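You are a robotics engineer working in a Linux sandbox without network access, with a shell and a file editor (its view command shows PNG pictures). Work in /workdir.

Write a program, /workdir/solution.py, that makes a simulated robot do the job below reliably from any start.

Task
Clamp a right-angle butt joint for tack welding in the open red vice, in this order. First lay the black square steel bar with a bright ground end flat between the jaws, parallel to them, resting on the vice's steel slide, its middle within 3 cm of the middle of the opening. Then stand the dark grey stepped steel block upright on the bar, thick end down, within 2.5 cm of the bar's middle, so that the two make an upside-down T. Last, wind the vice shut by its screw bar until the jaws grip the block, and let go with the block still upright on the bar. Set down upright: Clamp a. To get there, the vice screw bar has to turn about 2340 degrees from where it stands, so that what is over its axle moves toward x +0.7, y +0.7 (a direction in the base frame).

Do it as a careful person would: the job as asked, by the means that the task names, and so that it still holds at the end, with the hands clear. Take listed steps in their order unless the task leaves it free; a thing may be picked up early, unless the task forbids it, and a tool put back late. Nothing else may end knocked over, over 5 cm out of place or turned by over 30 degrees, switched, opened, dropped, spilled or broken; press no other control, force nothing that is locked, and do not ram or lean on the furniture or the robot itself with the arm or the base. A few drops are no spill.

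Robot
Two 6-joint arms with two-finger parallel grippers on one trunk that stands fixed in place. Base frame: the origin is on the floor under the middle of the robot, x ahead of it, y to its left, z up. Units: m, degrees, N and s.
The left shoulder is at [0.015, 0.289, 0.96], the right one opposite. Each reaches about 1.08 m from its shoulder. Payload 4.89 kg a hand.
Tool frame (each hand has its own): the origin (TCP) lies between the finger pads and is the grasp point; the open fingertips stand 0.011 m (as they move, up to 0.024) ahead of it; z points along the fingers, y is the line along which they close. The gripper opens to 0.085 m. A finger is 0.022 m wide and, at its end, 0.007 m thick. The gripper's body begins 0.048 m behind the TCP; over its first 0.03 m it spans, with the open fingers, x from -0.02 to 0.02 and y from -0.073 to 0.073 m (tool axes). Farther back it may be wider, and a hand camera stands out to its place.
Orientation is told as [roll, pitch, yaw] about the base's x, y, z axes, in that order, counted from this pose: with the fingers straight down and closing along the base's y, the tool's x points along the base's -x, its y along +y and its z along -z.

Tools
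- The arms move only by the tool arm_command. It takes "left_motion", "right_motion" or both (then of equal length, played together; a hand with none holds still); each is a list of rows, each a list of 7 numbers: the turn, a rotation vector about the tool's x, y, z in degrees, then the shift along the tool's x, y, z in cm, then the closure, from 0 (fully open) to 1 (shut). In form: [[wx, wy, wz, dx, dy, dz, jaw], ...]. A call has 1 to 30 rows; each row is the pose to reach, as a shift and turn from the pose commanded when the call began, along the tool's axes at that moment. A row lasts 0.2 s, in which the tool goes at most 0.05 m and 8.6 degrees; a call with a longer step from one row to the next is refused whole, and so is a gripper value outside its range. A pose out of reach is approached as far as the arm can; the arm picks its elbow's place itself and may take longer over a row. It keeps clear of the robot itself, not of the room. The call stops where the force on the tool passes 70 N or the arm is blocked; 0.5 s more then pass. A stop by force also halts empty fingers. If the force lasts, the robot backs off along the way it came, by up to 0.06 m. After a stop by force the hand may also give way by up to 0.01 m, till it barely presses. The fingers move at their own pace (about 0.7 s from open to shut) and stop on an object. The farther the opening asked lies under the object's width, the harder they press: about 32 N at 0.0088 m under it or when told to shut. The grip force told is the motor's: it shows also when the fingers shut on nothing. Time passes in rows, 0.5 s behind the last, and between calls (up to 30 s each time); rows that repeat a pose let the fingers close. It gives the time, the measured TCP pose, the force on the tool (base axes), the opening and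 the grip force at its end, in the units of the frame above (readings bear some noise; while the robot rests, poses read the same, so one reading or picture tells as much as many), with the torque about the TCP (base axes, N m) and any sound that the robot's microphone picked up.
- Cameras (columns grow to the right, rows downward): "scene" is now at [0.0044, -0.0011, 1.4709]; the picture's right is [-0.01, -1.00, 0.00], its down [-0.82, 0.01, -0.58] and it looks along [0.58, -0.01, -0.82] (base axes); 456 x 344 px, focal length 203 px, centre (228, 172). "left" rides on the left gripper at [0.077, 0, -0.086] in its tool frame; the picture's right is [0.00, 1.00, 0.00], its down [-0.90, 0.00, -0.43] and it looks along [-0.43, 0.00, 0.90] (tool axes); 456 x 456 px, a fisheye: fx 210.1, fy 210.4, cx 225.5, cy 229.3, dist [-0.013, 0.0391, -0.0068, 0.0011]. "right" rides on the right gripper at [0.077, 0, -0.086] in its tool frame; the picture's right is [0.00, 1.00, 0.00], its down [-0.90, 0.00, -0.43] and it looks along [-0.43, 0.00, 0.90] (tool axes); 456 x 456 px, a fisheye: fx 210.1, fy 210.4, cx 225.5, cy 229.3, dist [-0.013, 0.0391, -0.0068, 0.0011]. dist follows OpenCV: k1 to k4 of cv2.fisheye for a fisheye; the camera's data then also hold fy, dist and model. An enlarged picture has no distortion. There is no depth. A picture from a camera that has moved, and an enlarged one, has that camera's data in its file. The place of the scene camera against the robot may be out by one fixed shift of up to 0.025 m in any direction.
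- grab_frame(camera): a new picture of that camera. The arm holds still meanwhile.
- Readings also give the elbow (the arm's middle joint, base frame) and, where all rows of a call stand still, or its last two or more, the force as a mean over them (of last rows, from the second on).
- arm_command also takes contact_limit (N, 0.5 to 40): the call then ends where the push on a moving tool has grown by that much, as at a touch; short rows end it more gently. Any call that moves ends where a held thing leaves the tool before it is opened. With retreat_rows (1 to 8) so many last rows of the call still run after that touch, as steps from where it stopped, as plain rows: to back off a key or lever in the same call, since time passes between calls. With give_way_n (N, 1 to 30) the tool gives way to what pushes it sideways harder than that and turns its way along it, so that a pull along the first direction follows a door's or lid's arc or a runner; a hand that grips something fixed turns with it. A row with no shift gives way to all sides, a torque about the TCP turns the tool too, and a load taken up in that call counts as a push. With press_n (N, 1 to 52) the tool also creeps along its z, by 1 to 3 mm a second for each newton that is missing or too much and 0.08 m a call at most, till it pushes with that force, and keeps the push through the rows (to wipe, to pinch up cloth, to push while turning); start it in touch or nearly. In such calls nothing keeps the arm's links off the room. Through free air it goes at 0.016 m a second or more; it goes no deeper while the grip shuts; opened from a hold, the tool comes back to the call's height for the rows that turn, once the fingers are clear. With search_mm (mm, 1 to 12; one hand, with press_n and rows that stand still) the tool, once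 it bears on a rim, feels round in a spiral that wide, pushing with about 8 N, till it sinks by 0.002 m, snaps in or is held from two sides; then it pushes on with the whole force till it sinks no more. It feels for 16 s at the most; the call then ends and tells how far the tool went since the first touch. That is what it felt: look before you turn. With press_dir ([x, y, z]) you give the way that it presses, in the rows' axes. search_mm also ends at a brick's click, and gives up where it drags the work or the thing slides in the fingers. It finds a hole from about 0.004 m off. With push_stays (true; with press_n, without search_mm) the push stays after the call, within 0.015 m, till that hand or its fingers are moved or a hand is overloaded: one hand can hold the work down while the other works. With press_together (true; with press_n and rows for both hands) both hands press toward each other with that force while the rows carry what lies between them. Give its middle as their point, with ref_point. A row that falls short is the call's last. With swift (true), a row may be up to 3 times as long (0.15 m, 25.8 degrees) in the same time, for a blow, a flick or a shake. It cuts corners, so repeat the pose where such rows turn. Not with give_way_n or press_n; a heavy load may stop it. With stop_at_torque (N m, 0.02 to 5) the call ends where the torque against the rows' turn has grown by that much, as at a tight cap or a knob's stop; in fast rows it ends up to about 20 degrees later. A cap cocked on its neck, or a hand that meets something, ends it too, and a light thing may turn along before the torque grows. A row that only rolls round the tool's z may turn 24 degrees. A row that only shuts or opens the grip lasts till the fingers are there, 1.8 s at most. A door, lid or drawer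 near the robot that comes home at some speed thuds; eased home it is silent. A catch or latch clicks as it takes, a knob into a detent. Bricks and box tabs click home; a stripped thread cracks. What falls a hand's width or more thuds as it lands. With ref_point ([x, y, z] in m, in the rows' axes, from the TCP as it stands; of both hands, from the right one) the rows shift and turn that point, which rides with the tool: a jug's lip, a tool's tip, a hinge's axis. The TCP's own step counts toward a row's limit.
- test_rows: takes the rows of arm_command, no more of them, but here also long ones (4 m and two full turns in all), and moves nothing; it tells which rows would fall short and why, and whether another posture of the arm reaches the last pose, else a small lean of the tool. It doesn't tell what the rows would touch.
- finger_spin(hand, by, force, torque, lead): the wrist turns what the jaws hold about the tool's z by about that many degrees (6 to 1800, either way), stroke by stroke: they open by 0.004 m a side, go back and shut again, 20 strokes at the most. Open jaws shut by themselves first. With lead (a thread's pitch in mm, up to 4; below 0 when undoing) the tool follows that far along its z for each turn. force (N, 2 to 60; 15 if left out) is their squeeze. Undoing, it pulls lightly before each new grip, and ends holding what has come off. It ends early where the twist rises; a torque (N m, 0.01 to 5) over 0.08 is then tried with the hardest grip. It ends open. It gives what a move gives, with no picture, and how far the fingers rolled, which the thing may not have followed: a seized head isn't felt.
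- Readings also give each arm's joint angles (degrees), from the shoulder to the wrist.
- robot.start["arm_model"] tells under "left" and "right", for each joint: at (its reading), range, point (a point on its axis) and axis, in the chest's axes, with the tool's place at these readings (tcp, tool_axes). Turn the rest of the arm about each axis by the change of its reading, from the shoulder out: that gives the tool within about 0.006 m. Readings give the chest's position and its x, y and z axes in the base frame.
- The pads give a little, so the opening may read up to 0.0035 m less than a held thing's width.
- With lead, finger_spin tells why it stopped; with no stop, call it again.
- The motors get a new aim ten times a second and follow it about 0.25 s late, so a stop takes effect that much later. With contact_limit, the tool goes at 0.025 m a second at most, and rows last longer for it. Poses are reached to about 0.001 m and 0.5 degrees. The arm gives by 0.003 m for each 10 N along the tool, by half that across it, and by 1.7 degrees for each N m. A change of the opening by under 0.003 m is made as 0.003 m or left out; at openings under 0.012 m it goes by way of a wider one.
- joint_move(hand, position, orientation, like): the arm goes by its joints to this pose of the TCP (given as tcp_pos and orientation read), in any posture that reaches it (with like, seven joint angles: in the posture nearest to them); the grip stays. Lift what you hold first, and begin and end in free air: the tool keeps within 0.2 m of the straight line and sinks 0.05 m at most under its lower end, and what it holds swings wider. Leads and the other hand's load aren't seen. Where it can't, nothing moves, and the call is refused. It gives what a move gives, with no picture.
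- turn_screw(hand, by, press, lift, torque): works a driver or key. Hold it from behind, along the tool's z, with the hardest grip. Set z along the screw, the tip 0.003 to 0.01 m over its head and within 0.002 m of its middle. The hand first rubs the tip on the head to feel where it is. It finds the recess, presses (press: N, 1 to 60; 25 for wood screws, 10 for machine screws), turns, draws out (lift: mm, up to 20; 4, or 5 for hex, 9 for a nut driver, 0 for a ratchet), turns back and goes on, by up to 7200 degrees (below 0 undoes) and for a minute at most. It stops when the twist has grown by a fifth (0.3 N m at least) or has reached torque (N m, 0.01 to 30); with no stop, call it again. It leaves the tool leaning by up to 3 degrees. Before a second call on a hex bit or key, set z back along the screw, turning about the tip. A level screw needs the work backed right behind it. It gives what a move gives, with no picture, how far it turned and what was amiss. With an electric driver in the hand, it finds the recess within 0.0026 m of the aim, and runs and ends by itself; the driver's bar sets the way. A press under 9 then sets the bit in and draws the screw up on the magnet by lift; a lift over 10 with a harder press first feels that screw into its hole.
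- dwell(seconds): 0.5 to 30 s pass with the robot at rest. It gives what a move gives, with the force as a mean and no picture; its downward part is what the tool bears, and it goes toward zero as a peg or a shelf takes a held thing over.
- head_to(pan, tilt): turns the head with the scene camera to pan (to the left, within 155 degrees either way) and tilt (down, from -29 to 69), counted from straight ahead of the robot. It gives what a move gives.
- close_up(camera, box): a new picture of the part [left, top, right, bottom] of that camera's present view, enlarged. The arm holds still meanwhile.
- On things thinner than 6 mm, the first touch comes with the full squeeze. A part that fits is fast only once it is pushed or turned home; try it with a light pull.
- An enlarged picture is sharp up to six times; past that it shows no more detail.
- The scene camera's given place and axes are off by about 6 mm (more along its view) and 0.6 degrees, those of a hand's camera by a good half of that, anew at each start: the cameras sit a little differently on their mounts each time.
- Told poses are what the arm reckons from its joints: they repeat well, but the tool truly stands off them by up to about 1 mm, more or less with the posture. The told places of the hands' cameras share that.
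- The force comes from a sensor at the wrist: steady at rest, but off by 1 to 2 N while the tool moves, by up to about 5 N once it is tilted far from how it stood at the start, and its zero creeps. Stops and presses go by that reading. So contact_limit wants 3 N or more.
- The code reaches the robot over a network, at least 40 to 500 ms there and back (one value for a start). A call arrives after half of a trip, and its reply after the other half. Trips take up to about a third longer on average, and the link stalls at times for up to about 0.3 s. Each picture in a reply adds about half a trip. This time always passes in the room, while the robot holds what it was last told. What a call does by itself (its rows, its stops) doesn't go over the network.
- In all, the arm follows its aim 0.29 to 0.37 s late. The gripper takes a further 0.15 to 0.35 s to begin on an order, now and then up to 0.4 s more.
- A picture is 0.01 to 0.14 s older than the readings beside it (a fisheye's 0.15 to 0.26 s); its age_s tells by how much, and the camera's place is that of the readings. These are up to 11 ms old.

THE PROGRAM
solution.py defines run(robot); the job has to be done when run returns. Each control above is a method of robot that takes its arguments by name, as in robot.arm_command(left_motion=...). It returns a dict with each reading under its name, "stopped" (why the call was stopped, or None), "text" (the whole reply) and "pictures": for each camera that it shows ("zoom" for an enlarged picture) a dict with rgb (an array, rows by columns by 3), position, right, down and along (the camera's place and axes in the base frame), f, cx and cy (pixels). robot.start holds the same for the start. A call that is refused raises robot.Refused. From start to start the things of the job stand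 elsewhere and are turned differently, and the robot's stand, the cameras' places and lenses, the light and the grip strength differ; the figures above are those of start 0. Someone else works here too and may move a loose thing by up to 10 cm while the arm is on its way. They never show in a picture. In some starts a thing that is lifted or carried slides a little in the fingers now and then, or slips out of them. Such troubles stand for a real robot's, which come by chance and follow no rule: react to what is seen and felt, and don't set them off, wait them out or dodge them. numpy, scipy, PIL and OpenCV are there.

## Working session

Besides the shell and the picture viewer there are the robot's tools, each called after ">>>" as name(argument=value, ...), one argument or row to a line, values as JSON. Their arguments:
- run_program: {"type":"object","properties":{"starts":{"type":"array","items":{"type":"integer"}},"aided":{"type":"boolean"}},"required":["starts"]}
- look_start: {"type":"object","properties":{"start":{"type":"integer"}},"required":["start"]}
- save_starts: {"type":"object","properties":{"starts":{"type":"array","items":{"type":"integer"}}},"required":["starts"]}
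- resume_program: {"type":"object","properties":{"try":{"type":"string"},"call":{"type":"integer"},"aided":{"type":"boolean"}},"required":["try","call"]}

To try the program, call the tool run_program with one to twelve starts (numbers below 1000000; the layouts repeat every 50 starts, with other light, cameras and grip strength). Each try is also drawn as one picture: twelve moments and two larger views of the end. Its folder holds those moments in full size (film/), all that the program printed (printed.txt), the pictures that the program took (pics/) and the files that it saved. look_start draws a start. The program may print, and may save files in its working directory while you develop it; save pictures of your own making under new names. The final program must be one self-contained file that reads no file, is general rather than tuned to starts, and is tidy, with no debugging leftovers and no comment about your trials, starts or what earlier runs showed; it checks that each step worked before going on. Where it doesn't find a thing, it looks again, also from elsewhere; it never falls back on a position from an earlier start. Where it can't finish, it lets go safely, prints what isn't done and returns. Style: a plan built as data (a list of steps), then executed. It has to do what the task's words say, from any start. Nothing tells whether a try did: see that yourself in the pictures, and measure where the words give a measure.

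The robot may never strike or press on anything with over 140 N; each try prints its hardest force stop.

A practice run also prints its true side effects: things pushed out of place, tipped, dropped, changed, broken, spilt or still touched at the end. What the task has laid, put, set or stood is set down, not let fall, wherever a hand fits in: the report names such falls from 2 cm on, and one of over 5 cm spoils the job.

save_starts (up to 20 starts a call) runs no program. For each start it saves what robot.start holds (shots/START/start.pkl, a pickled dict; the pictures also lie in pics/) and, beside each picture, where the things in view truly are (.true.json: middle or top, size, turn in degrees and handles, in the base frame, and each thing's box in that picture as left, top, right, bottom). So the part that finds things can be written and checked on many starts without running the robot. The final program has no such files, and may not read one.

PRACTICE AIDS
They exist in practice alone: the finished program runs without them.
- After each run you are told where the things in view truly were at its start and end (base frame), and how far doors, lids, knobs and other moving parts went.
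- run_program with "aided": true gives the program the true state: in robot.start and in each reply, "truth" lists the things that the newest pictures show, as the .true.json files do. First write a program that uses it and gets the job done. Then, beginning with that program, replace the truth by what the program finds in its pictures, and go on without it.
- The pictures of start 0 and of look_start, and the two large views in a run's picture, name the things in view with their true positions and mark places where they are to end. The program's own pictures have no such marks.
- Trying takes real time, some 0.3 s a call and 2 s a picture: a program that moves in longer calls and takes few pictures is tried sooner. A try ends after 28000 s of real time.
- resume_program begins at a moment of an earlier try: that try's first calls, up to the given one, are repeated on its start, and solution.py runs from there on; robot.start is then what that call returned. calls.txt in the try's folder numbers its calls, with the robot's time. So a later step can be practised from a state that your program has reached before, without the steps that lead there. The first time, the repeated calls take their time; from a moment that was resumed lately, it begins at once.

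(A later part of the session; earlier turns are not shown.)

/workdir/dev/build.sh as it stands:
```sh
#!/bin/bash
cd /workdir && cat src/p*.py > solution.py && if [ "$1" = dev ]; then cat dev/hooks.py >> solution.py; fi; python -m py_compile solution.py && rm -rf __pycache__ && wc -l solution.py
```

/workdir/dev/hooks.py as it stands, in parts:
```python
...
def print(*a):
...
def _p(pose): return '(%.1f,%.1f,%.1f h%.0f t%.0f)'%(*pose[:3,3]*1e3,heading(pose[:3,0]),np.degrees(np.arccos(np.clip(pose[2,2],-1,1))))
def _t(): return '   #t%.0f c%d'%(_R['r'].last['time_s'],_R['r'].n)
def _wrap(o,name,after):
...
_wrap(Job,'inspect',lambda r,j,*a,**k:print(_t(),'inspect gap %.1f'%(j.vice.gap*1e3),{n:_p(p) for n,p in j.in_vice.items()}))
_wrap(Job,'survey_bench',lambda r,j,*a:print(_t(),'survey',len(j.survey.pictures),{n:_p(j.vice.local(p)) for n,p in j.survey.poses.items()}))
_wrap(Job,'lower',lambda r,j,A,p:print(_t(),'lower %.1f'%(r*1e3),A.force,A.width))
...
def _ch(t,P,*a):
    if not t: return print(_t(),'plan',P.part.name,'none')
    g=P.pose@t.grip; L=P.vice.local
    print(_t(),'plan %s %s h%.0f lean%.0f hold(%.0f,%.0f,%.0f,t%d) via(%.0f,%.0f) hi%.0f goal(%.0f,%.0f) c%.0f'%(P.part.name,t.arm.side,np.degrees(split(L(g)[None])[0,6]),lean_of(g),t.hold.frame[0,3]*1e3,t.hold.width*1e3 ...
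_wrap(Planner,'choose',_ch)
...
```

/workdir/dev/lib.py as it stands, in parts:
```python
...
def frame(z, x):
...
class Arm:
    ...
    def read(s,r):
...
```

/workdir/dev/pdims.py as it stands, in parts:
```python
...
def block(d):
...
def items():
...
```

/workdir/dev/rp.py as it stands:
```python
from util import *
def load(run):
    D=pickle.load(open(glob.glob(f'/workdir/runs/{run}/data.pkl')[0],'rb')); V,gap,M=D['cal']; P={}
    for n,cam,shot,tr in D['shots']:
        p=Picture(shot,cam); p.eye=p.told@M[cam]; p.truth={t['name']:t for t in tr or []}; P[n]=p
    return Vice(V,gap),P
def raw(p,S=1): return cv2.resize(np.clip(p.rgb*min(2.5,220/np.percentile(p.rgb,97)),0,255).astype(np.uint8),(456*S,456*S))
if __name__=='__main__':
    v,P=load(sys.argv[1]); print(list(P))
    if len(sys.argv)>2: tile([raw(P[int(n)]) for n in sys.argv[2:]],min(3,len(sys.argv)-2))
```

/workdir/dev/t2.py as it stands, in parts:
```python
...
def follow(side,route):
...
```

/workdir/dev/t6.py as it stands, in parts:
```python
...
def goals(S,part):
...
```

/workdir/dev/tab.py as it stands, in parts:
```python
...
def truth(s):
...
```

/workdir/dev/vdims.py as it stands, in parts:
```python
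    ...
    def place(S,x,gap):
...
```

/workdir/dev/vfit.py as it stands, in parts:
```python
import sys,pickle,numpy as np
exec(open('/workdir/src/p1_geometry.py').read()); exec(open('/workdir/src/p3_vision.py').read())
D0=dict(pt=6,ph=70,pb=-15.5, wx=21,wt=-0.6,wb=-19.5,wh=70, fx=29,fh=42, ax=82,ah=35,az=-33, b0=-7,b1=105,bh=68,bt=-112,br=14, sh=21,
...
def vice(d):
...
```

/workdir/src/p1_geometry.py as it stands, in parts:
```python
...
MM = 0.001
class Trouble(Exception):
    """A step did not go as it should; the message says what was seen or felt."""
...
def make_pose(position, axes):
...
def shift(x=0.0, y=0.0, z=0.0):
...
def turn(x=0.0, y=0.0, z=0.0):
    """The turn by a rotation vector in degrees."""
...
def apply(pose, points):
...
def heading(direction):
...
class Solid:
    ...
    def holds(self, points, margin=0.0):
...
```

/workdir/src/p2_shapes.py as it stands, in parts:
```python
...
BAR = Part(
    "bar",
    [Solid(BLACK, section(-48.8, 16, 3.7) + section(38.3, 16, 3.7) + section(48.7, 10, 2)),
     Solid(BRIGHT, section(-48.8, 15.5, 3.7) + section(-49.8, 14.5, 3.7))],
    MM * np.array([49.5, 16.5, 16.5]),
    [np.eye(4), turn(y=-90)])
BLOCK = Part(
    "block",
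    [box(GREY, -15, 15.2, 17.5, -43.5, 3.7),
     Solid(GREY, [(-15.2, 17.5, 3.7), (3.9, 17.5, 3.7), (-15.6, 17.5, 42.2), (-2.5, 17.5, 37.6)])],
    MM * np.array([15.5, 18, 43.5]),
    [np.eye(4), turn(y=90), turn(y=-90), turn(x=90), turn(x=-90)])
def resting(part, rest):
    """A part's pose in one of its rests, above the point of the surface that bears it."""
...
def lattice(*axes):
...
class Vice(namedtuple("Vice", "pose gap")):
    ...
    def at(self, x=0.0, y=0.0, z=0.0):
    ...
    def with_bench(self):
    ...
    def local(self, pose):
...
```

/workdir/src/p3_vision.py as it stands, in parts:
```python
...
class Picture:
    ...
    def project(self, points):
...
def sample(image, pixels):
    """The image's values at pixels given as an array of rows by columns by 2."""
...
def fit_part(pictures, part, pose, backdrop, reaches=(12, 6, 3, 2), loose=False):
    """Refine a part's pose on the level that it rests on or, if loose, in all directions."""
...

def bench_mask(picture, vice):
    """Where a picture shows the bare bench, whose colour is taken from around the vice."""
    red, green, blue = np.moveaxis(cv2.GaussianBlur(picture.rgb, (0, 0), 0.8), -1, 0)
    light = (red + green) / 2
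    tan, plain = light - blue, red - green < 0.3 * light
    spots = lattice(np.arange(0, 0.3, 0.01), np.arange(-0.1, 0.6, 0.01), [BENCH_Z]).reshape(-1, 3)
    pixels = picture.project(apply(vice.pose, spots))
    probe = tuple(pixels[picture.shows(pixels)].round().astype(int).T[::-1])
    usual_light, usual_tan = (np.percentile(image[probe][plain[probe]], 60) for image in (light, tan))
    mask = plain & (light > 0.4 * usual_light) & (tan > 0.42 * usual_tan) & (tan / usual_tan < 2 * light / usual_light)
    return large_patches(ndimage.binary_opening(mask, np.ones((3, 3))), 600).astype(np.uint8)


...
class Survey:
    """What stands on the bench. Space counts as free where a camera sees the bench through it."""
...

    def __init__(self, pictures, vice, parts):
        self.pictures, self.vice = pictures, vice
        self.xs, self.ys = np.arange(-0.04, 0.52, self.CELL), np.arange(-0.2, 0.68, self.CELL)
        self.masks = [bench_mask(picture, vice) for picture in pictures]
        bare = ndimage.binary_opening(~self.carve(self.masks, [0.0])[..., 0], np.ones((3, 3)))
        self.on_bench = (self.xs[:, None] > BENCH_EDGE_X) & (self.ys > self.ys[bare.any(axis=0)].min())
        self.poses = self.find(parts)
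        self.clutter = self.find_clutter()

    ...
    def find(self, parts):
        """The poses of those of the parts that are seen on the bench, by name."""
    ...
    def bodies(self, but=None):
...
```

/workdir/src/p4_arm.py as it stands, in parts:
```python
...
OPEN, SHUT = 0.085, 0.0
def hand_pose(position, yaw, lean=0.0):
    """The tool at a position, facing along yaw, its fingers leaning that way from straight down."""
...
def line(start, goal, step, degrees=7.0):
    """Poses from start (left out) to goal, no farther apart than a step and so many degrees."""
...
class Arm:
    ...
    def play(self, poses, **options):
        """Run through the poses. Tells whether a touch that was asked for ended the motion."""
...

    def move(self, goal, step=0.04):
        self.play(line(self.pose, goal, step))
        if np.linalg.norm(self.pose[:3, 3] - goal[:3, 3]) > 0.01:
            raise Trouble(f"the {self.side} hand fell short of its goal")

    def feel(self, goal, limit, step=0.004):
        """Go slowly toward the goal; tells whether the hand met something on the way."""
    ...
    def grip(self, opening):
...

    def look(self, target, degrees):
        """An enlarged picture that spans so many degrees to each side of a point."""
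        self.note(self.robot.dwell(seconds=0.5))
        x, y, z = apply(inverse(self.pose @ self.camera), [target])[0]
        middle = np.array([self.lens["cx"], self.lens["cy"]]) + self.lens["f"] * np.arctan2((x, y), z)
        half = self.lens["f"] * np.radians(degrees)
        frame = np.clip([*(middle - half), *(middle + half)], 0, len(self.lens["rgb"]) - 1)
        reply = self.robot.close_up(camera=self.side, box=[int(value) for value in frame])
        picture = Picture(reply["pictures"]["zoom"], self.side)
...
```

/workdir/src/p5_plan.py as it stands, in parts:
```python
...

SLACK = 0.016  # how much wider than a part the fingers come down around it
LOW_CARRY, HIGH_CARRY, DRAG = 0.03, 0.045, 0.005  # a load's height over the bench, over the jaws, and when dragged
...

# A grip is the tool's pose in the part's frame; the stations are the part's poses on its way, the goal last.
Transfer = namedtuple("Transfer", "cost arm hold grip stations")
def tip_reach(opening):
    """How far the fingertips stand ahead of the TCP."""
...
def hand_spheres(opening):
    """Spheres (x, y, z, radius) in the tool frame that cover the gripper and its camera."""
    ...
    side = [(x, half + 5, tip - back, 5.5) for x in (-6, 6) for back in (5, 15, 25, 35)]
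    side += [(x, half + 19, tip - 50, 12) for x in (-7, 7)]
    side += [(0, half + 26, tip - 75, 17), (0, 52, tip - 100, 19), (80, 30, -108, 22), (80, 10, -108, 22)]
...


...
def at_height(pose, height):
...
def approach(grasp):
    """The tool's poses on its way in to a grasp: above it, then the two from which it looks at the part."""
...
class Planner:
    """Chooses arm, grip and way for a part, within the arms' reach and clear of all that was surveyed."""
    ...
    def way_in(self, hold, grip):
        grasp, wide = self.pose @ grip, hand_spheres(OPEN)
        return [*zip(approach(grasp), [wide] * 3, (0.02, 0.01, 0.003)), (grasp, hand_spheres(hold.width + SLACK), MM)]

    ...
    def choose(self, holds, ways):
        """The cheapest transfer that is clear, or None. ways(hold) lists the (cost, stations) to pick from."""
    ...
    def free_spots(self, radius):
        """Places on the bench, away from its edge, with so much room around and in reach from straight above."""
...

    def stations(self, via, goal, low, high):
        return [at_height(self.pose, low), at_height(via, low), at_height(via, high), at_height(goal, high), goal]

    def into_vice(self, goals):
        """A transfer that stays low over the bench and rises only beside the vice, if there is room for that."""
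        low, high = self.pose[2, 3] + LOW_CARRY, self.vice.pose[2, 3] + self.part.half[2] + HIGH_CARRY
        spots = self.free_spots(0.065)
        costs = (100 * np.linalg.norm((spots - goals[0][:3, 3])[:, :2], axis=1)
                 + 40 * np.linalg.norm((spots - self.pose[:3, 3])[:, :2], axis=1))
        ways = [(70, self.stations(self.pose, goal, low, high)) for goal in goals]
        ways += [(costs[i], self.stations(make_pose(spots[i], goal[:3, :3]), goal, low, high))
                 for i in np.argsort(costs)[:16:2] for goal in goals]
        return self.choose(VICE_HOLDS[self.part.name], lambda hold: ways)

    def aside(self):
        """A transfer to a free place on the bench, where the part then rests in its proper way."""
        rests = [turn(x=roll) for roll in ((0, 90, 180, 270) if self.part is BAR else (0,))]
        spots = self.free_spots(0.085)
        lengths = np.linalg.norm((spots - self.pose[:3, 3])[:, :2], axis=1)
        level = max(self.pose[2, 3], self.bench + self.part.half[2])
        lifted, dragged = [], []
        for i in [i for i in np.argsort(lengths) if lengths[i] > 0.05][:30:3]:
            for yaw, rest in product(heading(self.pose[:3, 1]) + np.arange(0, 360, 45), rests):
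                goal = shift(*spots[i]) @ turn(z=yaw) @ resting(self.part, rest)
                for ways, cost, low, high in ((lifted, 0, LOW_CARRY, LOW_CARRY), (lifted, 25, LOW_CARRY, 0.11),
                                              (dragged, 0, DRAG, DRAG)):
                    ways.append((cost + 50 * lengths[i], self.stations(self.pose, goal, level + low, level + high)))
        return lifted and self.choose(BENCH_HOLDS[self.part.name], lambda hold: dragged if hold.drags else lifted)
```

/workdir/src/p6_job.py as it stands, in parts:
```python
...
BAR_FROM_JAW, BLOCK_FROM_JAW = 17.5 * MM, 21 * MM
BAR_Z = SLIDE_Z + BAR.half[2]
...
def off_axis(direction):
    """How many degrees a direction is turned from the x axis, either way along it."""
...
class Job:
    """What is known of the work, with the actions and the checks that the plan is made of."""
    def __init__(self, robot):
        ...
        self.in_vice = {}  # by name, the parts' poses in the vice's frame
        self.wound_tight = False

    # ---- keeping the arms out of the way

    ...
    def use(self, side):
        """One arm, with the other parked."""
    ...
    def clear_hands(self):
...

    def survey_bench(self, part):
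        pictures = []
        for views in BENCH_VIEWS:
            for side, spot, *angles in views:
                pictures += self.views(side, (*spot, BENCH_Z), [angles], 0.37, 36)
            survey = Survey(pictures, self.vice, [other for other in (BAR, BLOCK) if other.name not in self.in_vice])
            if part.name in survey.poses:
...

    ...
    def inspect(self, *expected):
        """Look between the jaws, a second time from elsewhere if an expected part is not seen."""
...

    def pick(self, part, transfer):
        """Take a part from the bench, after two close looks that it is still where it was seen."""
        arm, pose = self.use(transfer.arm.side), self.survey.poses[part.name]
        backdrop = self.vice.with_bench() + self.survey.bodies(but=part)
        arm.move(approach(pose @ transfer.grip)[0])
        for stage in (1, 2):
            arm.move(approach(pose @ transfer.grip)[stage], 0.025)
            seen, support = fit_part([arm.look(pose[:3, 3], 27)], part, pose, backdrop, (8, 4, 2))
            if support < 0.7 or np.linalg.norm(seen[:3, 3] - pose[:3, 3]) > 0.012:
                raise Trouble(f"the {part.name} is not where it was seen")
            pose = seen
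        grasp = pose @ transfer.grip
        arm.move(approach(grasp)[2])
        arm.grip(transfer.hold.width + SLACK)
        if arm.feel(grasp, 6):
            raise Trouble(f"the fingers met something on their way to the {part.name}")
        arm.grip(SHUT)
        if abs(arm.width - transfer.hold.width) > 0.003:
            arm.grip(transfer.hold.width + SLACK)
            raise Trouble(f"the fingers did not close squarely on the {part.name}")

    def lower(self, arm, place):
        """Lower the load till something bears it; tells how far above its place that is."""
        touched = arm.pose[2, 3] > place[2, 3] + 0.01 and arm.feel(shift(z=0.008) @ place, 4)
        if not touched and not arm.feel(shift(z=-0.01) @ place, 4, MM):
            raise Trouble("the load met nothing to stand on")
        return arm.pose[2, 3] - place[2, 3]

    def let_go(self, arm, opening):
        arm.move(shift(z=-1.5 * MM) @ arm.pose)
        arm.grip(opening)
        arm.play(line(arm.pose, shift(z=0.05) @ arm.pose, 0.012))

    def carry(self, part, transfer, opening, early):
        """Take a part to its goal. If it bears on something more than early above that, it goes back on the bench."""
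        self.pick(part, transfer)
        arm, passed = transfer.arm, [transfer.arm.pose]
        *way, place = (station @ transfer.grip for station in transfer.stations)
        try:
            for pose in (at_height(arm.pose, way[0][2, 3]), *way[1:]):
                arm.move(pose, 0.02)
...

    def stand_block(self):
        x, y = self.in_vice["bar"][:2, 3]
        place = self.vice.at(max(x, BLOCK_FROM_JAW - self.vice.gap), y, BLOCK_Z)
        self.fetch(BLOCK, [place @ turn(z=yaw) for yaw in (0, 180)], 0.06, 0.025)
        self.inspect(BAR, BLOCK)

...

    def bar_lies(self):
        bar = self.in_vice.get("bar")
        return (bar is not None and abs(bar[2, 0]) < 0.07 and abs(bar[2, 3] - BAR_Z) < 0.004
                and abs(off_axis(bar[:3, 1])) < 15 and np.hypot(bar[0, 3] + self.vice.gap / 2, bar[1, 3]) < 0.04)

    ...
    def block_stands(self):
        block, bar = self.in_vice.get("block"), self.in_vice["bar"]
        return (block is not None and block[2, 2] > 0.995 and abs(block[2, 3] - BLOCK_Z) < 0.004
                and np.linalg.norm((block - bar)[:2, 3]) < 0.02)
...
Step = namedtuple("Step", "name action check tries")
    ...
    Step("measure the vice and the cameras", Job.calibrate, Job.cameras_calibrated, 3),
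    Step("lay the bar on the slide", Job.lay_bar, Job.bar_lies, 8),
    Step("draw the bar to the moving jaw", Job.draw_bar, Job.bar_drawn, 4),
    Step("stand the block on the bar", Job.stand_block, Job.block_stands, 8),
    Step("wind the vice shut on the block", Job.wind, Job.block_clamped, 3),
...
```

View /workdir/dev/m1.png

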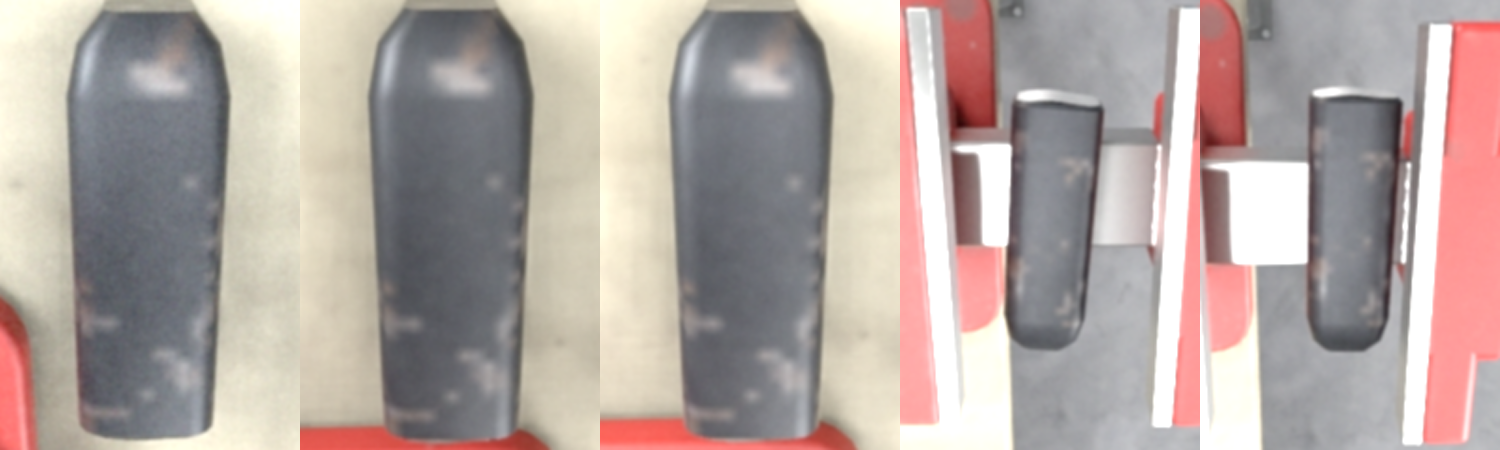

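```bash
cd /workdir && python - <<'E'
p='src/p5_plan.py'; s=open(p).read()
a=s.index('SLACK = 0.016'); b=s.index('# A grip is the tool')
s=s[:a]+'''LOW_CARRY, DRAG = 0.03, 0.005  # a load's height over the bench, when lifted and when dragged
SAG = {"bar": 0.012, "block": 0.045}  # how far a part may slide down in the fingers and still be held
ROOMY = 0.012  # clearance beyond this counts for no more
LEANS = (0, 8, -8, 16, -16, 25, -25, 35, -35, 45, -45, 53, -53, 60, -60)

# A hold's frame lies in the part, with y along the line of closing. The fingertips go past its origin by depth,
# opened by slack more than the width. They may lean about that line up to steepest, and are tilted across it.
Hold = namedtuple("Hold", "frame width depth steepest cost slack tilt drags", defaults=(0.016, 0, False))
VICE_HOLDS = {
    "bar": [Hold(np.eye(4), 0.033, depth * MM, 8, cost, 0.007) for depth, cost in ((-4.5, 0), (-9, 60))],
    "block": [Hold(shift(z=-9 * MM), 0.036, depth * MM, 35, cost) for depth, cost in ((0, 0), (-7, 10))]}
BENCH_HOLDS = {
    "bar": [Hold(turn(x=roll) @ shift(x * MM), 0.033, depth * MM, 60, abs(x) + 2 * abs(tilt) - depth, 0.016, tilt, x != 0)
            for roll in (0, 90) for x in (0, -18, 18, -34, 34) for depth, tilt in ((6, 0), (-5, 0), (3, 14), (3, -14))]
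    + VICE_HOLDS["bar"][1:],
    "block": [Hold(shift(z=-9 * MM) @ turn(z=yaw), width, depth * MM, 60, cost)
              for yaw, width, depth, cost in ((0, 0.036, 7, 0), (0, 0.036, -7, 25), (90, 0.0305, 7, 5))]}

'''+s[b:]
s=s.replace('(x, half + 19, tip - 50, 12)','(x, half + 19, tip - 50, 10)')
s=s.replace('return [*zip(approach(grasp), [wide] * 3, (0.02, 0.01, 0.003)), (grasp, hand_spheres(hold.width + SLACK), MM)]',
 'narrow = hand_spheres(hold.width + hold.slack)\n        return [*zip(approach(grasp), [wide] * 3, (0.02, 0.01, 0.003)), (grasp, narrow, MM)]')
a=s.index('    def stations(self')
s=s[:a]+'''    def into_vice(self, goals):
        """A transfer that keeps a bearing surface close under the part, in case it should slip.

        It goes low over the bench, rises beside the vice and comes to the gap along the vice's middle.
        """
        low = self.pose[2, 3] + LOW_CARRY
        high = self.vice.pose[2, 3] + self.part.half[2] + SAG[self.part.name] + 0.01

        def stations(via, goal):
            anvil = make_pose(self.vice.at(0.05)[:3, 3], goal[:3, :3])
            return [at_height(self.pose, low), at_height(via, low),
                    *(at_height(pose, high) for pose in (via, anvil, goal)), goal]

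        if np.linalg.norm((self.pose - goals[0])[:2, 3]) < 0.06:
            ways = [(0, [at_height(self.pose, max(low, goal[2, 3] + 0.02)), shift(z=0.02) @ goal, goal]) for goal in goals]
        else:
            spots = self.free_spots(0.065)
            costs = (100 * np.linalg.norm((spots - goals[0][:3, 3])[:, :2], axis=1)
                     + 40 * np.linalg.norm((spots - self.pose[:3, 3])[:, :2], axis=1))
            ways = [(70, stations(self.pose, goal)) for goal in goals]
            ways += [(costs[i], stations(make_pose(spots[i], goal[:3, :3]), goal))
                     for i in np.argsort(costs)[:16:2] for goal in goals]
        return self.choose(VICE_HOLDS[self.part.name], lambda hold: ways)

    def aside(self, rest):
        """A transfer to a free place on the bench, where the part then lies in that rest."""
        spots = self.free_spots(0.085)
        lengths = np.linalg.norm((spots - self.pose[:3, 3])[:, :2], axis=1)
        level = max(self.pose[2, 3], self.bench + resting(self.part, rest)[2, 3])
        lifted, dragged = [], []
        for i in [i for i in np.argsort(lengths) if lengths[i] > 0.05][:30:3]:
            for yaw in heading(self.pose[:3, 1]) + np.arange(0, 360, 45):
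                goal = shift(*spots[i]) @ turn(z=yaw) @ resting(self.part, rest)
                for ways, cost, lift in ((lifted, 0, LOW_CARRY), (lifted, 25, 0.11), (dragged, 0, DRAG)):
                    stations = [at_height(self.pose, level + lift), at_height(goal, level + lift), goal]
                    ways.append((cost + 50 * lengths[i], stations))
        return lifted and self.choose(BENCH_HOLDS[self.part.name], lambda hold: dragged if hold.drags else lifted)
'''
open(p,'w').write(s)

p='src/p3_vision.py'; s=open(p).read()
s=s.replace('''def bench_mask(picture, vice):''','''def bar_markings(picture, pose):
    """The spots of scale on the bar's top side, scaled so that the product of two such is their likeness."""
    points = apply(pose, lattice(np.arange(-44, 37, 0.5), np.arange(-11, 11.1, 0.5), [16])[:, :, 0] * MM)
    patch = np.log(sample(picture.rgb, picture.project(points))[..., 0] + 5)
    spots = ndimage.gaussian_filter(patch, 2.5) - ndimage.gaussian_filter(patch, (20, 2.5))
    return spots.ravel() / np.linalg.norm(spots)


def bench_mask(picture, vice):''')
s=s.replace('''    def __init__(self, pictures, vice, parts):
        self.pictures, self.vice = pictures, vice''','''    def __init__(self, pictures, vice, known):
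        self.pictures, self.vice = pictures, vice''')
s=s.replace("self.poses = self.find(parts)","self.poses = known | self.find([part for part in (BAR, BLOCK) if part.name not in known])")
open(p,'w').write(s)

p='src/p6_job.py'; s=open(p).read()
s=s.replace('''        self.wound_tight = False

''','''        self.set_down = set()  # the parts that a hand has set down in the vice
        self.markings, self.bar_rolled, self.rolls = None, False, 0
        self.wound_tight = False

''',1)
s=s.replace('''Survey(pictures, self.vice, [other for other in (BAR, BLOCK) if other.name not in self.in_vice])''','''Survey(pictures, self.vice, {name: self.vice.pose @ pose for name, pose in self.in_vice.items()})''')
s=s.replace('''    def survey_bench(self, part):
        pictures = []
''','''    def locate(self, part):
        """Survey the bench, unless the last survey still holds and has the part in it."""
        if self.survey is not None and part.name in self.survey.poses:
            return
        pictures = []
''')
a=s.index('    def pick(self'); b=s.index('    def stand_block(self')
s=s[:a]+'''    def pick(self, part, transfer):
        """Take a part, after two close looks that it is still where it was seen."""
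        arm, hold, pose = self.use(transfer.arm.side), transfer.hold, self.survey.poses[part.name]
        backdrop = self.vice.with_bench() + self.survey.bodies(but=part)
        arm.move(approach(pose @ transfer.grip)[0])
        for stage in (1, 2):
            arm.move(approach(pose @ transfer.grip)[stage], 0.025)
            picture = arm.look(pose[:3, 3], 27)
            seen, support = fit_part([picture], part, pose, backdrop, (8, 4, 2))
            if support < 0.7 or np.linalg.norm(seen[:3, 3] - pose[:3, 3]) > 0.012:
                raise Trouble(f"the {part.name} is not where it was seen")
            pose = seen
        grasp = pose @ transfer.grip
        if part is BAR and hold.steepest < 10 and not self.bar_rolled:
            self.check_markings(bar_markings(picture, pose))
        arm.move(approach(grasp)[2])
        arm.grip(hold.width + hold.slack)
        if arm.feel(grasp, 6) and np.linalg.norm(arm.pose[:3, 3] - grasp[:3, 3]) > 0.002:
            raise Trouble(f"the fingers met something on their way to the {part.name}")
        arm.grip(SHUT)
        if abs(arm.width - hold.width) > 0.003:
            arm.grip(hold.width + hold.slack)
            raise Trouble(f"the fingers did not close squarely on the {part.name}")

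    def check_markings(self, markings):
        """Note the bar's top side at first sight; later, tell from it whether a fall has rolled the bar over."""
        if self.markings is None:
            self.markings = markings
        elif self.rolls < 4 and markings @ self.markings < 0.5:
            self.bar_rolled = True
            raise Trouble("the bar lies with another side up than before")

    def lower(self, arm, place):
        """Lower the hand till something bears it or its load; tells how far above the place that is."""
        touched = arm.pose[2, 3] > place[2, 3] + 0.01 and arm.feel(shift(z=0.007) @ place, 4)
        if not touched and not arm.feel(shift(z=-0.012) @ place, 4, MM):
            raise Trouble("there is nothing to rest on")
        return arm.pose[2, 3] - place[2, 3]

    def let_go(self, arm, hold):
        arm.move(shift(z=-1.5 * MM) @ arm.pose)
        arm.grip(hold.width + hold.slack)
        arm.play(line(arm.pose, shift(z=0.05) @ arm.pose, 0.012))

    def carry(self, part, transfer, sag):
        """Take a part to its goal, feeling the way over the last sag. If that fails, it goes back on the bench."""
        self.pick(part, transfer)
        arm, grasp = transfer.arm, transfer.arm.pose
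        *way, place = (station @ transfer.grip for station in transfer.stations)
        way[0] = at_height(grasp, way[0][2, 3])
        try:
            arm.follow(way[:2], 0.02)
            arm.follow(way[2:], 0.03)
            if arm.pose[2, 3] > place[2, 3] + sag + 0.01:
                arm.move(shift(z=sag) @ place, 0.012)
            if self.lower(arm, place) > sag and arm.holds():
                raise Trouble(f"the {part.name} met something above its place")
            if not arm.holds():
                raise Trouble(f"the {part.name} slipped out of the fingers")
        except Trouble:
            if arm.holds():
                nearest = np.argmin([np.linalg.norm(pose[:3, 3] - arm.pose[:3, 3]) for pose in way])
                arm.follow(way[nearest::-1], 0.02)
                self.lower(arm, grasp)
                self.let_go(arm, transfer.hold)
            raise
        self.let_go(arm, transfer.hold)
        self.survey.poses[part.name] = transfer.stations[-1]

    def planner(self, part):
        self.clear_hands()
        return Planner(list(self.arms.values()), self.survey, part)

    def set_aside(self, part, rest=np.eye(4)):
        """Move a part to a free place on the bench; tells whether a way was found."""
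        transfer = self.planner(part).aside(rest)
        if transfer:
            self.carry(part, transfer, 0.045)
        return bool(transfer)

    def fetch(self, part, goals):
        """Bring a part into the vice; where no grip serves for that, it or its neighbour is first set aside."""
        self.set_down.discard(part.name)
        self.locate(part)
        for _ in range(4):
            transfer = self.planner(part).into_vice(goals)
            if transfer:
                self.carry(part, transfer, SAG[part.name])
                self.set_down.add(part.name)
                return
            if not self.set_aside(part) and not (part is BAR and "block" in self.survey.poses and self.set_aside(BLOCK)):
                break
        raise Trouble(f"no hand gets at the {part.name}")

    def push_bar(self, x):
        """Press on the bar with the shut fingertips and slide it, parallel to the jaws, to x in the vice's frame."""
        arm, bar = self.use("left"), self.in_vice["bar"]
        top = BAR_Z + BAR.half[2] + tip_reach(SHUT)
        start = self.vice.pose @ hand_pose((*bar[:2, 3], top), 0)
        end = self.vice.pose @ hand_pose((x, 0, top), -off_axis(bar[:3, 1]))
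        arm.opening = SHUT
        arm.move(shift(z=0.07) @ start)
        arm.move(shift(z=0.03) @ start, 0.02)
        if abs(self.lower(arm, start)) > 0.005:
            raise Trouble("the fingertips did not meet the top of the bar")
        way = [arm.pose] * 5 + line(arm.pose, at_height(end, arm.pose[2, 3]), MM, 1.0)
        for first in range(0, len(way), 30):
            arm.play([at_height(pose, arm.pose[2, 3]) for pose in way[first:first + 30]], press_n=12)
        arm.move(shift(z=0.08) @ arm.pose, 0.015)
        self.survey and self.survey.poses.pop("bar", None)
        self.inspect(BAR)

    # ---- the steps

    def centre_bar(self):
        """Make room for the fingers on both sides of a bar that has fallen into the vice."""
        self.push_bar(-self.vice.gap / 2)

    def roll_bar(self):
        """Bring the bar's next side up, by standing it on its end and laying it down again."""
        self.locate(BAR)
        rests = [np.eye(4)] * ("bar" in self.in_vice) + [BAR.rests[1], turn(x=90)]
        self.in_vice.pop("bar", None)
        if not all(self.set_aside(BAR, rest) for rest in rests):
            raise Trouble("no hand can turn the bar over")
        self.survey.poses["bar"] = self.survey.poses["bar"] @ turn(x=-90)
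        self.bar_rolled, self.rolls = False, self.rolls + 1

    def lay_bar(self):
        self.fetch(BAR, [self.vice.at(-self.vice.gap / 2, 0, BAR_Z) @ turn(z=yaw) for yaw in (90, -90)])
        self.inspect(BAR)

    def draw_bar(self):
        self.push_bar(BAR_FROM_JAW - self.vice.gap)

'''+s[b:]
s=s.replace("for yaw in (0, 180)], 0.06, 0.025)","for yaw in (0, 180)])")
s=s.replace('''    def bar_lies(self):
        bar = self.in_vice.get("bar")
        return (bar is not None and abs''','''    def bar_within_grasp(self):
        bar = self.in_vice.get("bar")
        return bar is None or self.bar_lies() or (abs(bar[0, 3] + self.vice.gap / 2) < 0.0025 and abs(bar[1, 3]) < 0.01
                                                  and abs(off_axis(bar[:3, 1])) < 4)

    def bar_right_side_up(self):
        return not self.bar_rolled

    def bar_lies(self):
        bar = self.in_vice.get("bar")
        return ("bar" in self.set_down and bar is not None and abs''')
s=s.replace('''return (block is not None and block[2, 2]''','''return ("block" in self.set_down and block is not None and block[2, 2]''')
s=s.replace('''    Step("lay the bar on the slide"''','''    Step("free a bar that has fallen into the vice", Job.centre_bar, Job.bar_within_grasp, 8),
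    Step("turn a bar back that has rolled over", Job.roll_bar, Job.bar_right_side_up, 8),
    Step("lay the bar on the slide"''').replace("Job.bar_lies, 8)","Job.bar_lies, 14)").replace("Job.block_stands, 8)","Job.block_stands, 10)")
open(p,'w').write(s)

p='src/p4_arm.py'; s=open(p).read()
s=s.replace('''    def move(self, goal, step=0.04):
        self.play(line(self.pose, goal, step))
        if np.linalg.norm(self.pose[:3, 3] - goal[:3, 3]) > 0.01:
            raise Trouble(f"the {self.side} hand fell short of its goal")
''','''    def follow(self, way, step):
        """Go through the poses of a way; each is repeated, so that no corner is cut."""
        self.play([pose for start, goal in zip([self.pose, *way], way) for pose in (*line(start, goal, step), goal)][:-1])
        if way and np.linalg.norm(self.pose[:3, 3] - way[-1][:3, 3]) > 0.01:
            raise Trouble(f"the {self.side} hand fell short of its goal")

    def move(self, goal, step=0.04):
        self.follow([goal], step)
''')
s=s.replace('''    def look(self, target''','''    def holds(self):
        return self.opening == SHUT and self.width > 0.025

    def look(self, target''')
open(p,'w').write(s)

p='dev/hooks.py'; s=open(p).read()
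s=s.replace("_wrap(Job,'survey_bench',lambda r,j,*a:print(_t(),'survey',len(j.survey.pictures),{n:_p(j.vice.local(p)) for n,p in j.survey.poses.items()}))",
"_wrap(Survey,'__init__',lambda r,S,*a:print(_t(),'survey',len(S.pictures),{n:_p(S.vice.local(p)) for n,p in S.poses.items()}))\n_cm=Job.check_markings\ndef _cm2(j,m):\n    j.markings is None or print(_t(),'likeness %.2f'%(m@j.markings)); _cm(j,m)\nJob.check_markings=_cm2")
s=s.replace("(t.stations[2][2,3]-t.stations[1][2,3])*1e3","(t.stations[-2][2,3]-P.pose[2,3])*1e3")
open(p,'w').write(s)
E
cat > dev/t10.py <<'E'
from rp import *
M={}
for r in ('012_start20','012_start15','012_start38','012_start14','012_start0','011_start10'):
    v,P=load(r)
    for n,p in P.items():
        t=p.truth.get('ground steel billet')
        if t and np.linalg.norm(p.eye[:3,3]-t['centre'])<0.29 and p.eye[2,2]<-0.8:
            fits=[fit_part([p],BAR,shift(*t['centre'])@turn(z=t['yaw']+y),v.with_bench(),(4,3,2)) for y in(90,-90)]
            q,s=max(fits,key=lambda f:f[1])
            if s>0.75 and n<200: M[r[9:],n,t['tilt'],round(t['centre'][2],2),'%.2f/%.2f'%(fits[0][1],fits[1][1])]=bar_markings(p,q)
ref=[m for k,m in M.items() if k[:2]==('20',77)][0]
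for k,m in M.items(): print(k,'%.2f'%(m@ref),end=' | ')
E
cd dev; python t10.py
```

```text
('20', 74, 0, 0.74, '0.94/0.79') 0.97 | ('20', 77, 0, 0.74, '0.94/0.78') 1.00 | ('20', 125, 0, 0.74, '0.95/0.78') 0.90 | ('20', 128, 0, 0.74, '0.94/0.77') 0.99 | ('20', 176, 0, 0.74, '0.95/0.78') 0.95 | ('20', 179, 0, 0.74, '0.94/0.77') 0.99 | ('20', 194, 180, 0.8, '0.75/0.88') -0.30 | ('15', 74, 0, 0.74, '0.94/0.78') 0.96 | ('15', 77, 0, 0.74, '0.94/0.78') 0.98 | ('15', 125, 0, 0.74, '0.95/0.77') 0.66 | ('15', 128, 0, 0.74, '0.95/0.74') 0.65 | ('38', 76, 0, 0.74, '0.95/0.78') 0.83 | ('38', 79, 0, 0.74, '0.83/0.62') 0.93 | ('38', 120, 0, 0.74, '0.94/0.78') 0.97 | ('38', 123, 0, 0.74, '0.93/0.77') 0.99 | ('14', 74, 0, 0.74, '0.94/0.77') 0.67 | ('14', 77, 0, 0.74, '0.90/0.86') 0.63 | ('14', 118, 0, 0.74, '0.94/0.76') 0.68 | ('14', 121, 0, 0.74, '0.95/0.75') 0.69 | ('0', 74, 0, 0.74, '0.86/0.63') 0.97 | ('0', 77, 0, 0.74, '0.88/0.61') 0.94 | ('0', 98, 0, 0.74, '0.94/0.79') 0.95 | ('0', 101, 0, 0.74, '0.96/0.78') 0.98 | ('10', 74, 0, 0.74, '0.95/0.77') 0.96 | ('10', 77, 0, 0.74, '0.94/0.78') 0.99 | 
```

```bash
cd /workdir; ls; ls dev; wc -l src/*.py; cat src/p0_doc.py src/p1_geometry.py src/p2_shapes.py
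```

```text
dev
pics
runs
shots
solution.py
src
start0
a.txt
b.txt
build.sh
clutter.pkl
common.py
dims.pkl
explore1.py
explore2.py
explore3.py
explore4.py
explore5.py
gather.py
gather2.py
hooks.py
items.pkl
kin.py
lay.py
lg.sh
lib.py
m1.png
m2.png
mont.py
pdims.py
reach.py
rp.py
show.py
show2.py
show3.py
t1.py
t10.py
t2.py
t3.py
t4.py
t5.py
t6.py
t7.py
t8.py
t9.py
tab.py
tab2.py
tri.py
util.py
vdims.py
vfit.py
    6 src/p0_doc.py
   91 src/p1_geometry.py
   78 src/p2_shapes.py
  316 src/p3_vision.py
  145 src/p4_arm.py
  188 src/p5_plan.py
  386 src/p6_job.py
 1210 total
"""Clamp a right-angle butt joint in the red vice: lay the bar, stand the block on it, wind the jaws shut.

The things are found by fitting their shapes to the edges in the hand cameras' pictures. The job is the
list PLAN at the end of this file: each step has an action and a check, and run() always works on the
first step whose check fails, so that whatever slips or is moved is fetched again.
"""
from collections import Counter, namedtuple
from functools import lru_cache
from itertools import product

import cv2
import numpy as np
from scipy import ndimage
from scipy.spatial import ConvexHull, cKDTree
from scipy.spatial.transform import Rotation

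MM = 0.001


class Trouble(Exception):
    """A step did not go as it should; the message says what was seen or felt."""


# --------------------------------------------------------------------------- poses (4 x 4 matrices)

def make_pose(position, axes):
    pose = np.eye(4)
    pose[:3, :3], pose[:3, 3] = axes, position
    return pose


def shift(x=0.0, y=0.0, z=0.0):
    return make_pose((x, y, z), np.eye(3))


def turn(x=0.0, y=0.0, z=0.0):
    """The turn by a rotation vector in degrees."""
    return make_pose((0, 0, 0), Rotation.from_rotvec((x, y, z), degrees=True).as_matrix())


def apply(pose, points):
    return np.asarray(points) @ np.swapaxes(pose[..., :3, :3], -1, -2) + pose[..., None, :3, 3]


def inverse(pose):
    return np.linalg.inv(pose)


def heading(direction):
    return np.degrees(np.arctan2(direction[1], direction[0]))


DOWN = turn(y=180)  # the tool with its fingers straight down, closing along y


# --------------------------------------------------------------------------- shapes of the things

Shade = namedtuple("Shade", "red light")
RED, BRIGHT, GREY, BLACK = Shade(1, 1), Shade(0, 2), Shade(0, 1), Shade(0, 0)


class Solid:
    """A convex piece, given by corners (x, half width in y, z) in mm, with points along its edges."""

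    def __init__(self, shade, corners):
        self.shade = shade
        self.corners = MM * np.array([(x, side * y, z) for x, y, z in corners for side in (1, -1)])
        hull = ConvexHull(self.corners)
        self.planes = np.unique(hull.equations.round(6), axis=0)
        samples = []
        for i, triangle in enumerate(hull.simplices):
            for k, j in enumerate(hull.neighbors[i]):
                normals = hull.equations[[i, j], :3]
                if j > i and normals[0] @ normals[1] < 0.999:
                    p, q = self.corners[np.delete(triangle, k)]
                    length = np.linalg.norm(q - p)
                    for along in np.arange(2.5 * MM, min(length, 0.2) - 2 * MM, 3 * MM):
                        samples.append([p + (q - p) * along / length, (q - p) / length, *normals])
        self.edges = np.array(samples).reshape(-1, 4, 3)

    def holds(self, points, margin=0.0):
        return (points @ self.planes[:, :3].T + self.planes[:, 3]).max(axis=-1) <= margin

    def distances(self, origin, rays):
        """How far each ray runs till it meets the solid; infinite where it misses."""
        rate = rays @ self.planes[:, :3].T + 1e-12
        run = -(self.planes[:, :3] @ origin + self.planes[:, 3]) / rate
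        enter = np.where(rate < 0, run, 0).max(axis=1)
        leave = np.where(rate > 0, run, np.inf).min(axis=1)
        return np.where(enter < leave, enter, np.inf)


def box(shade, x0, x1, half, z0, z1):
    return Solid(shade, [(x, half, z) for x in (x0, x1) for z in (z0, z1)])


Body = namedtuple("Body", "solids pose")

# The vice's frame lies at the middle of the fixed jaw's top edge, x pointing away from the screw bar, z up.
# The moving jaw's frame is the same, shifted back by the gap.
BENCH_Z, SLIDE_Z, AXLE_Z, BENCH_EDGE_X = -124.5 * MM, -63 * MM, -78.5 * MM, -10 * MM
FIXED_JAW = [
    box(GREY, 0, 7.5, 71, -22, 0),
    box(RED, 7.5, 25, 70.5, -26, -1),
    Solid(RED, [(8, 37.5, 0), (36, 37.5, 0), (52, 38, -57), (8, 38, -57)]),
    box(RED, 8, 113.5, 39.5, -124.5, -56.5),
    Solid(RED, [(x, y, z) for z in (-124.5, -112)
                for x, y in ((-8.5, 67), (-3.5, 79.5), (8.5, 84.5), (103, 84.5), (115, 79.5), (120, 67))])]
MOVING_JAW = [
    box(GREY, -7.5, 0, 71, -22, 0),
    box(RED, -25, -7.5, 70.5, -26, -1),
    Solid(RED, [(-8, 36.5, 0), (-33.5, 36.5, 0), (-55, 35.5, -55), (-55, 35.5, -95), (-8, 36, -95)]),
    box(GREY, -10, 90, 21.5, -94, -63)]
BENCH_TOP = Body([box(BRIGHT, -10, 800, 900, -150, -124.5)], shift(y=0.785))
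SCREW_BAR_X, THREAD_PITCH = -75 * MM, 6 * MM
SCREW_BAR_SWEEP = [box(GREY, -87, -55, 80, -160, 2)]


def section(x, half, chamfer):
    return [(x, y, side * z) for side in (1, -1) for y, z in ((half, half - chamfer), (half - chamfer, half))]


# A part's frame lies at its middle. Its rests are the ways it can lie on the bench, the proper one first.
Part = namedtuple("Part", "name solids half rests")
BAR = Part(
    "bar",
    [Solid(BLACK, section(-48.8, 16, 3.7) + section(38.3, 16, 3.7) + section(48.7, 10, 2)),
     Solid(BRIGHT, section(-48.8, 15.5, 3.7) + section(-49.8, 14.5, 3.7))],
    MM * np.array([49.5, 16.5, 16.5]),
    [np.eye(4), turn(y=-90)])
BLOCK = Part(
    "block",
    [box(GREY, -15, 15.2, 17.5, -43.5, 3.7),
     Solid(GREY, [(-15.2, 17.5, 3.7), (3.9, 17.5, 3.7), (-15.6, 17.5, 42.2), (-2.5, 17.5, 37.6)])],
    MM * np.array([15.5, 18, 43.5]),
    [np.eye(4), turn(y=90), turn(y=-90), turn(x=90), turn(x=-90)])


def resting(part, rest):
    """A part's pose in one of its rests, above the point of the surface that bears it."""
    return shift(z=np.abs(rest[2, :3]) @ part.half) @ rest


def holds(solids, points, margin=0.0):
    return np.any([solid.holds(points, margin) for solid in solids], axis=0)


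def lattice(*axes):
    return np.stack(np.meshgrid(*axes, indexing="ij"), axis=-1)


def fill(body, step=3 * MM):
    """Points all over a body's surface."""
    clouds = []
    for solid in body.solids:
        spans = zip(solid.corners.min(axis=0), solid.corners.max(axis=0))
        points = lattice(*(np.linspace(low, high, int((high - low) / step) + 2) for low, high in spans)).reshape(-1, 3)
        clouds.append(points[solid.holds(points, 0.5 * MM) & ~solid.holds(points, -step)])
    return apply(body.pose, np.vstack(clouds))


class Vice(namedtuple("Vice", "pose gap")):
    """The vice as it stands: its frame and the gap between its jaws."""

    def at(self, x=0.0, y=0.0, z=0.0):
        return self.pose @ shift(x, y, z)

    def jaws(self):
        return [Body(FIXED_JAW, self.pose), Body(MOVING_JAW, self.at(-self.gap))]

    def with_bench(self):
        return [*self.jaws(), Body(BENCH_TOP.solids, self.pose @ BENCH_TOP.pose)]

    def local(self, pose):
        return inverse(self.pose) @ pose
```

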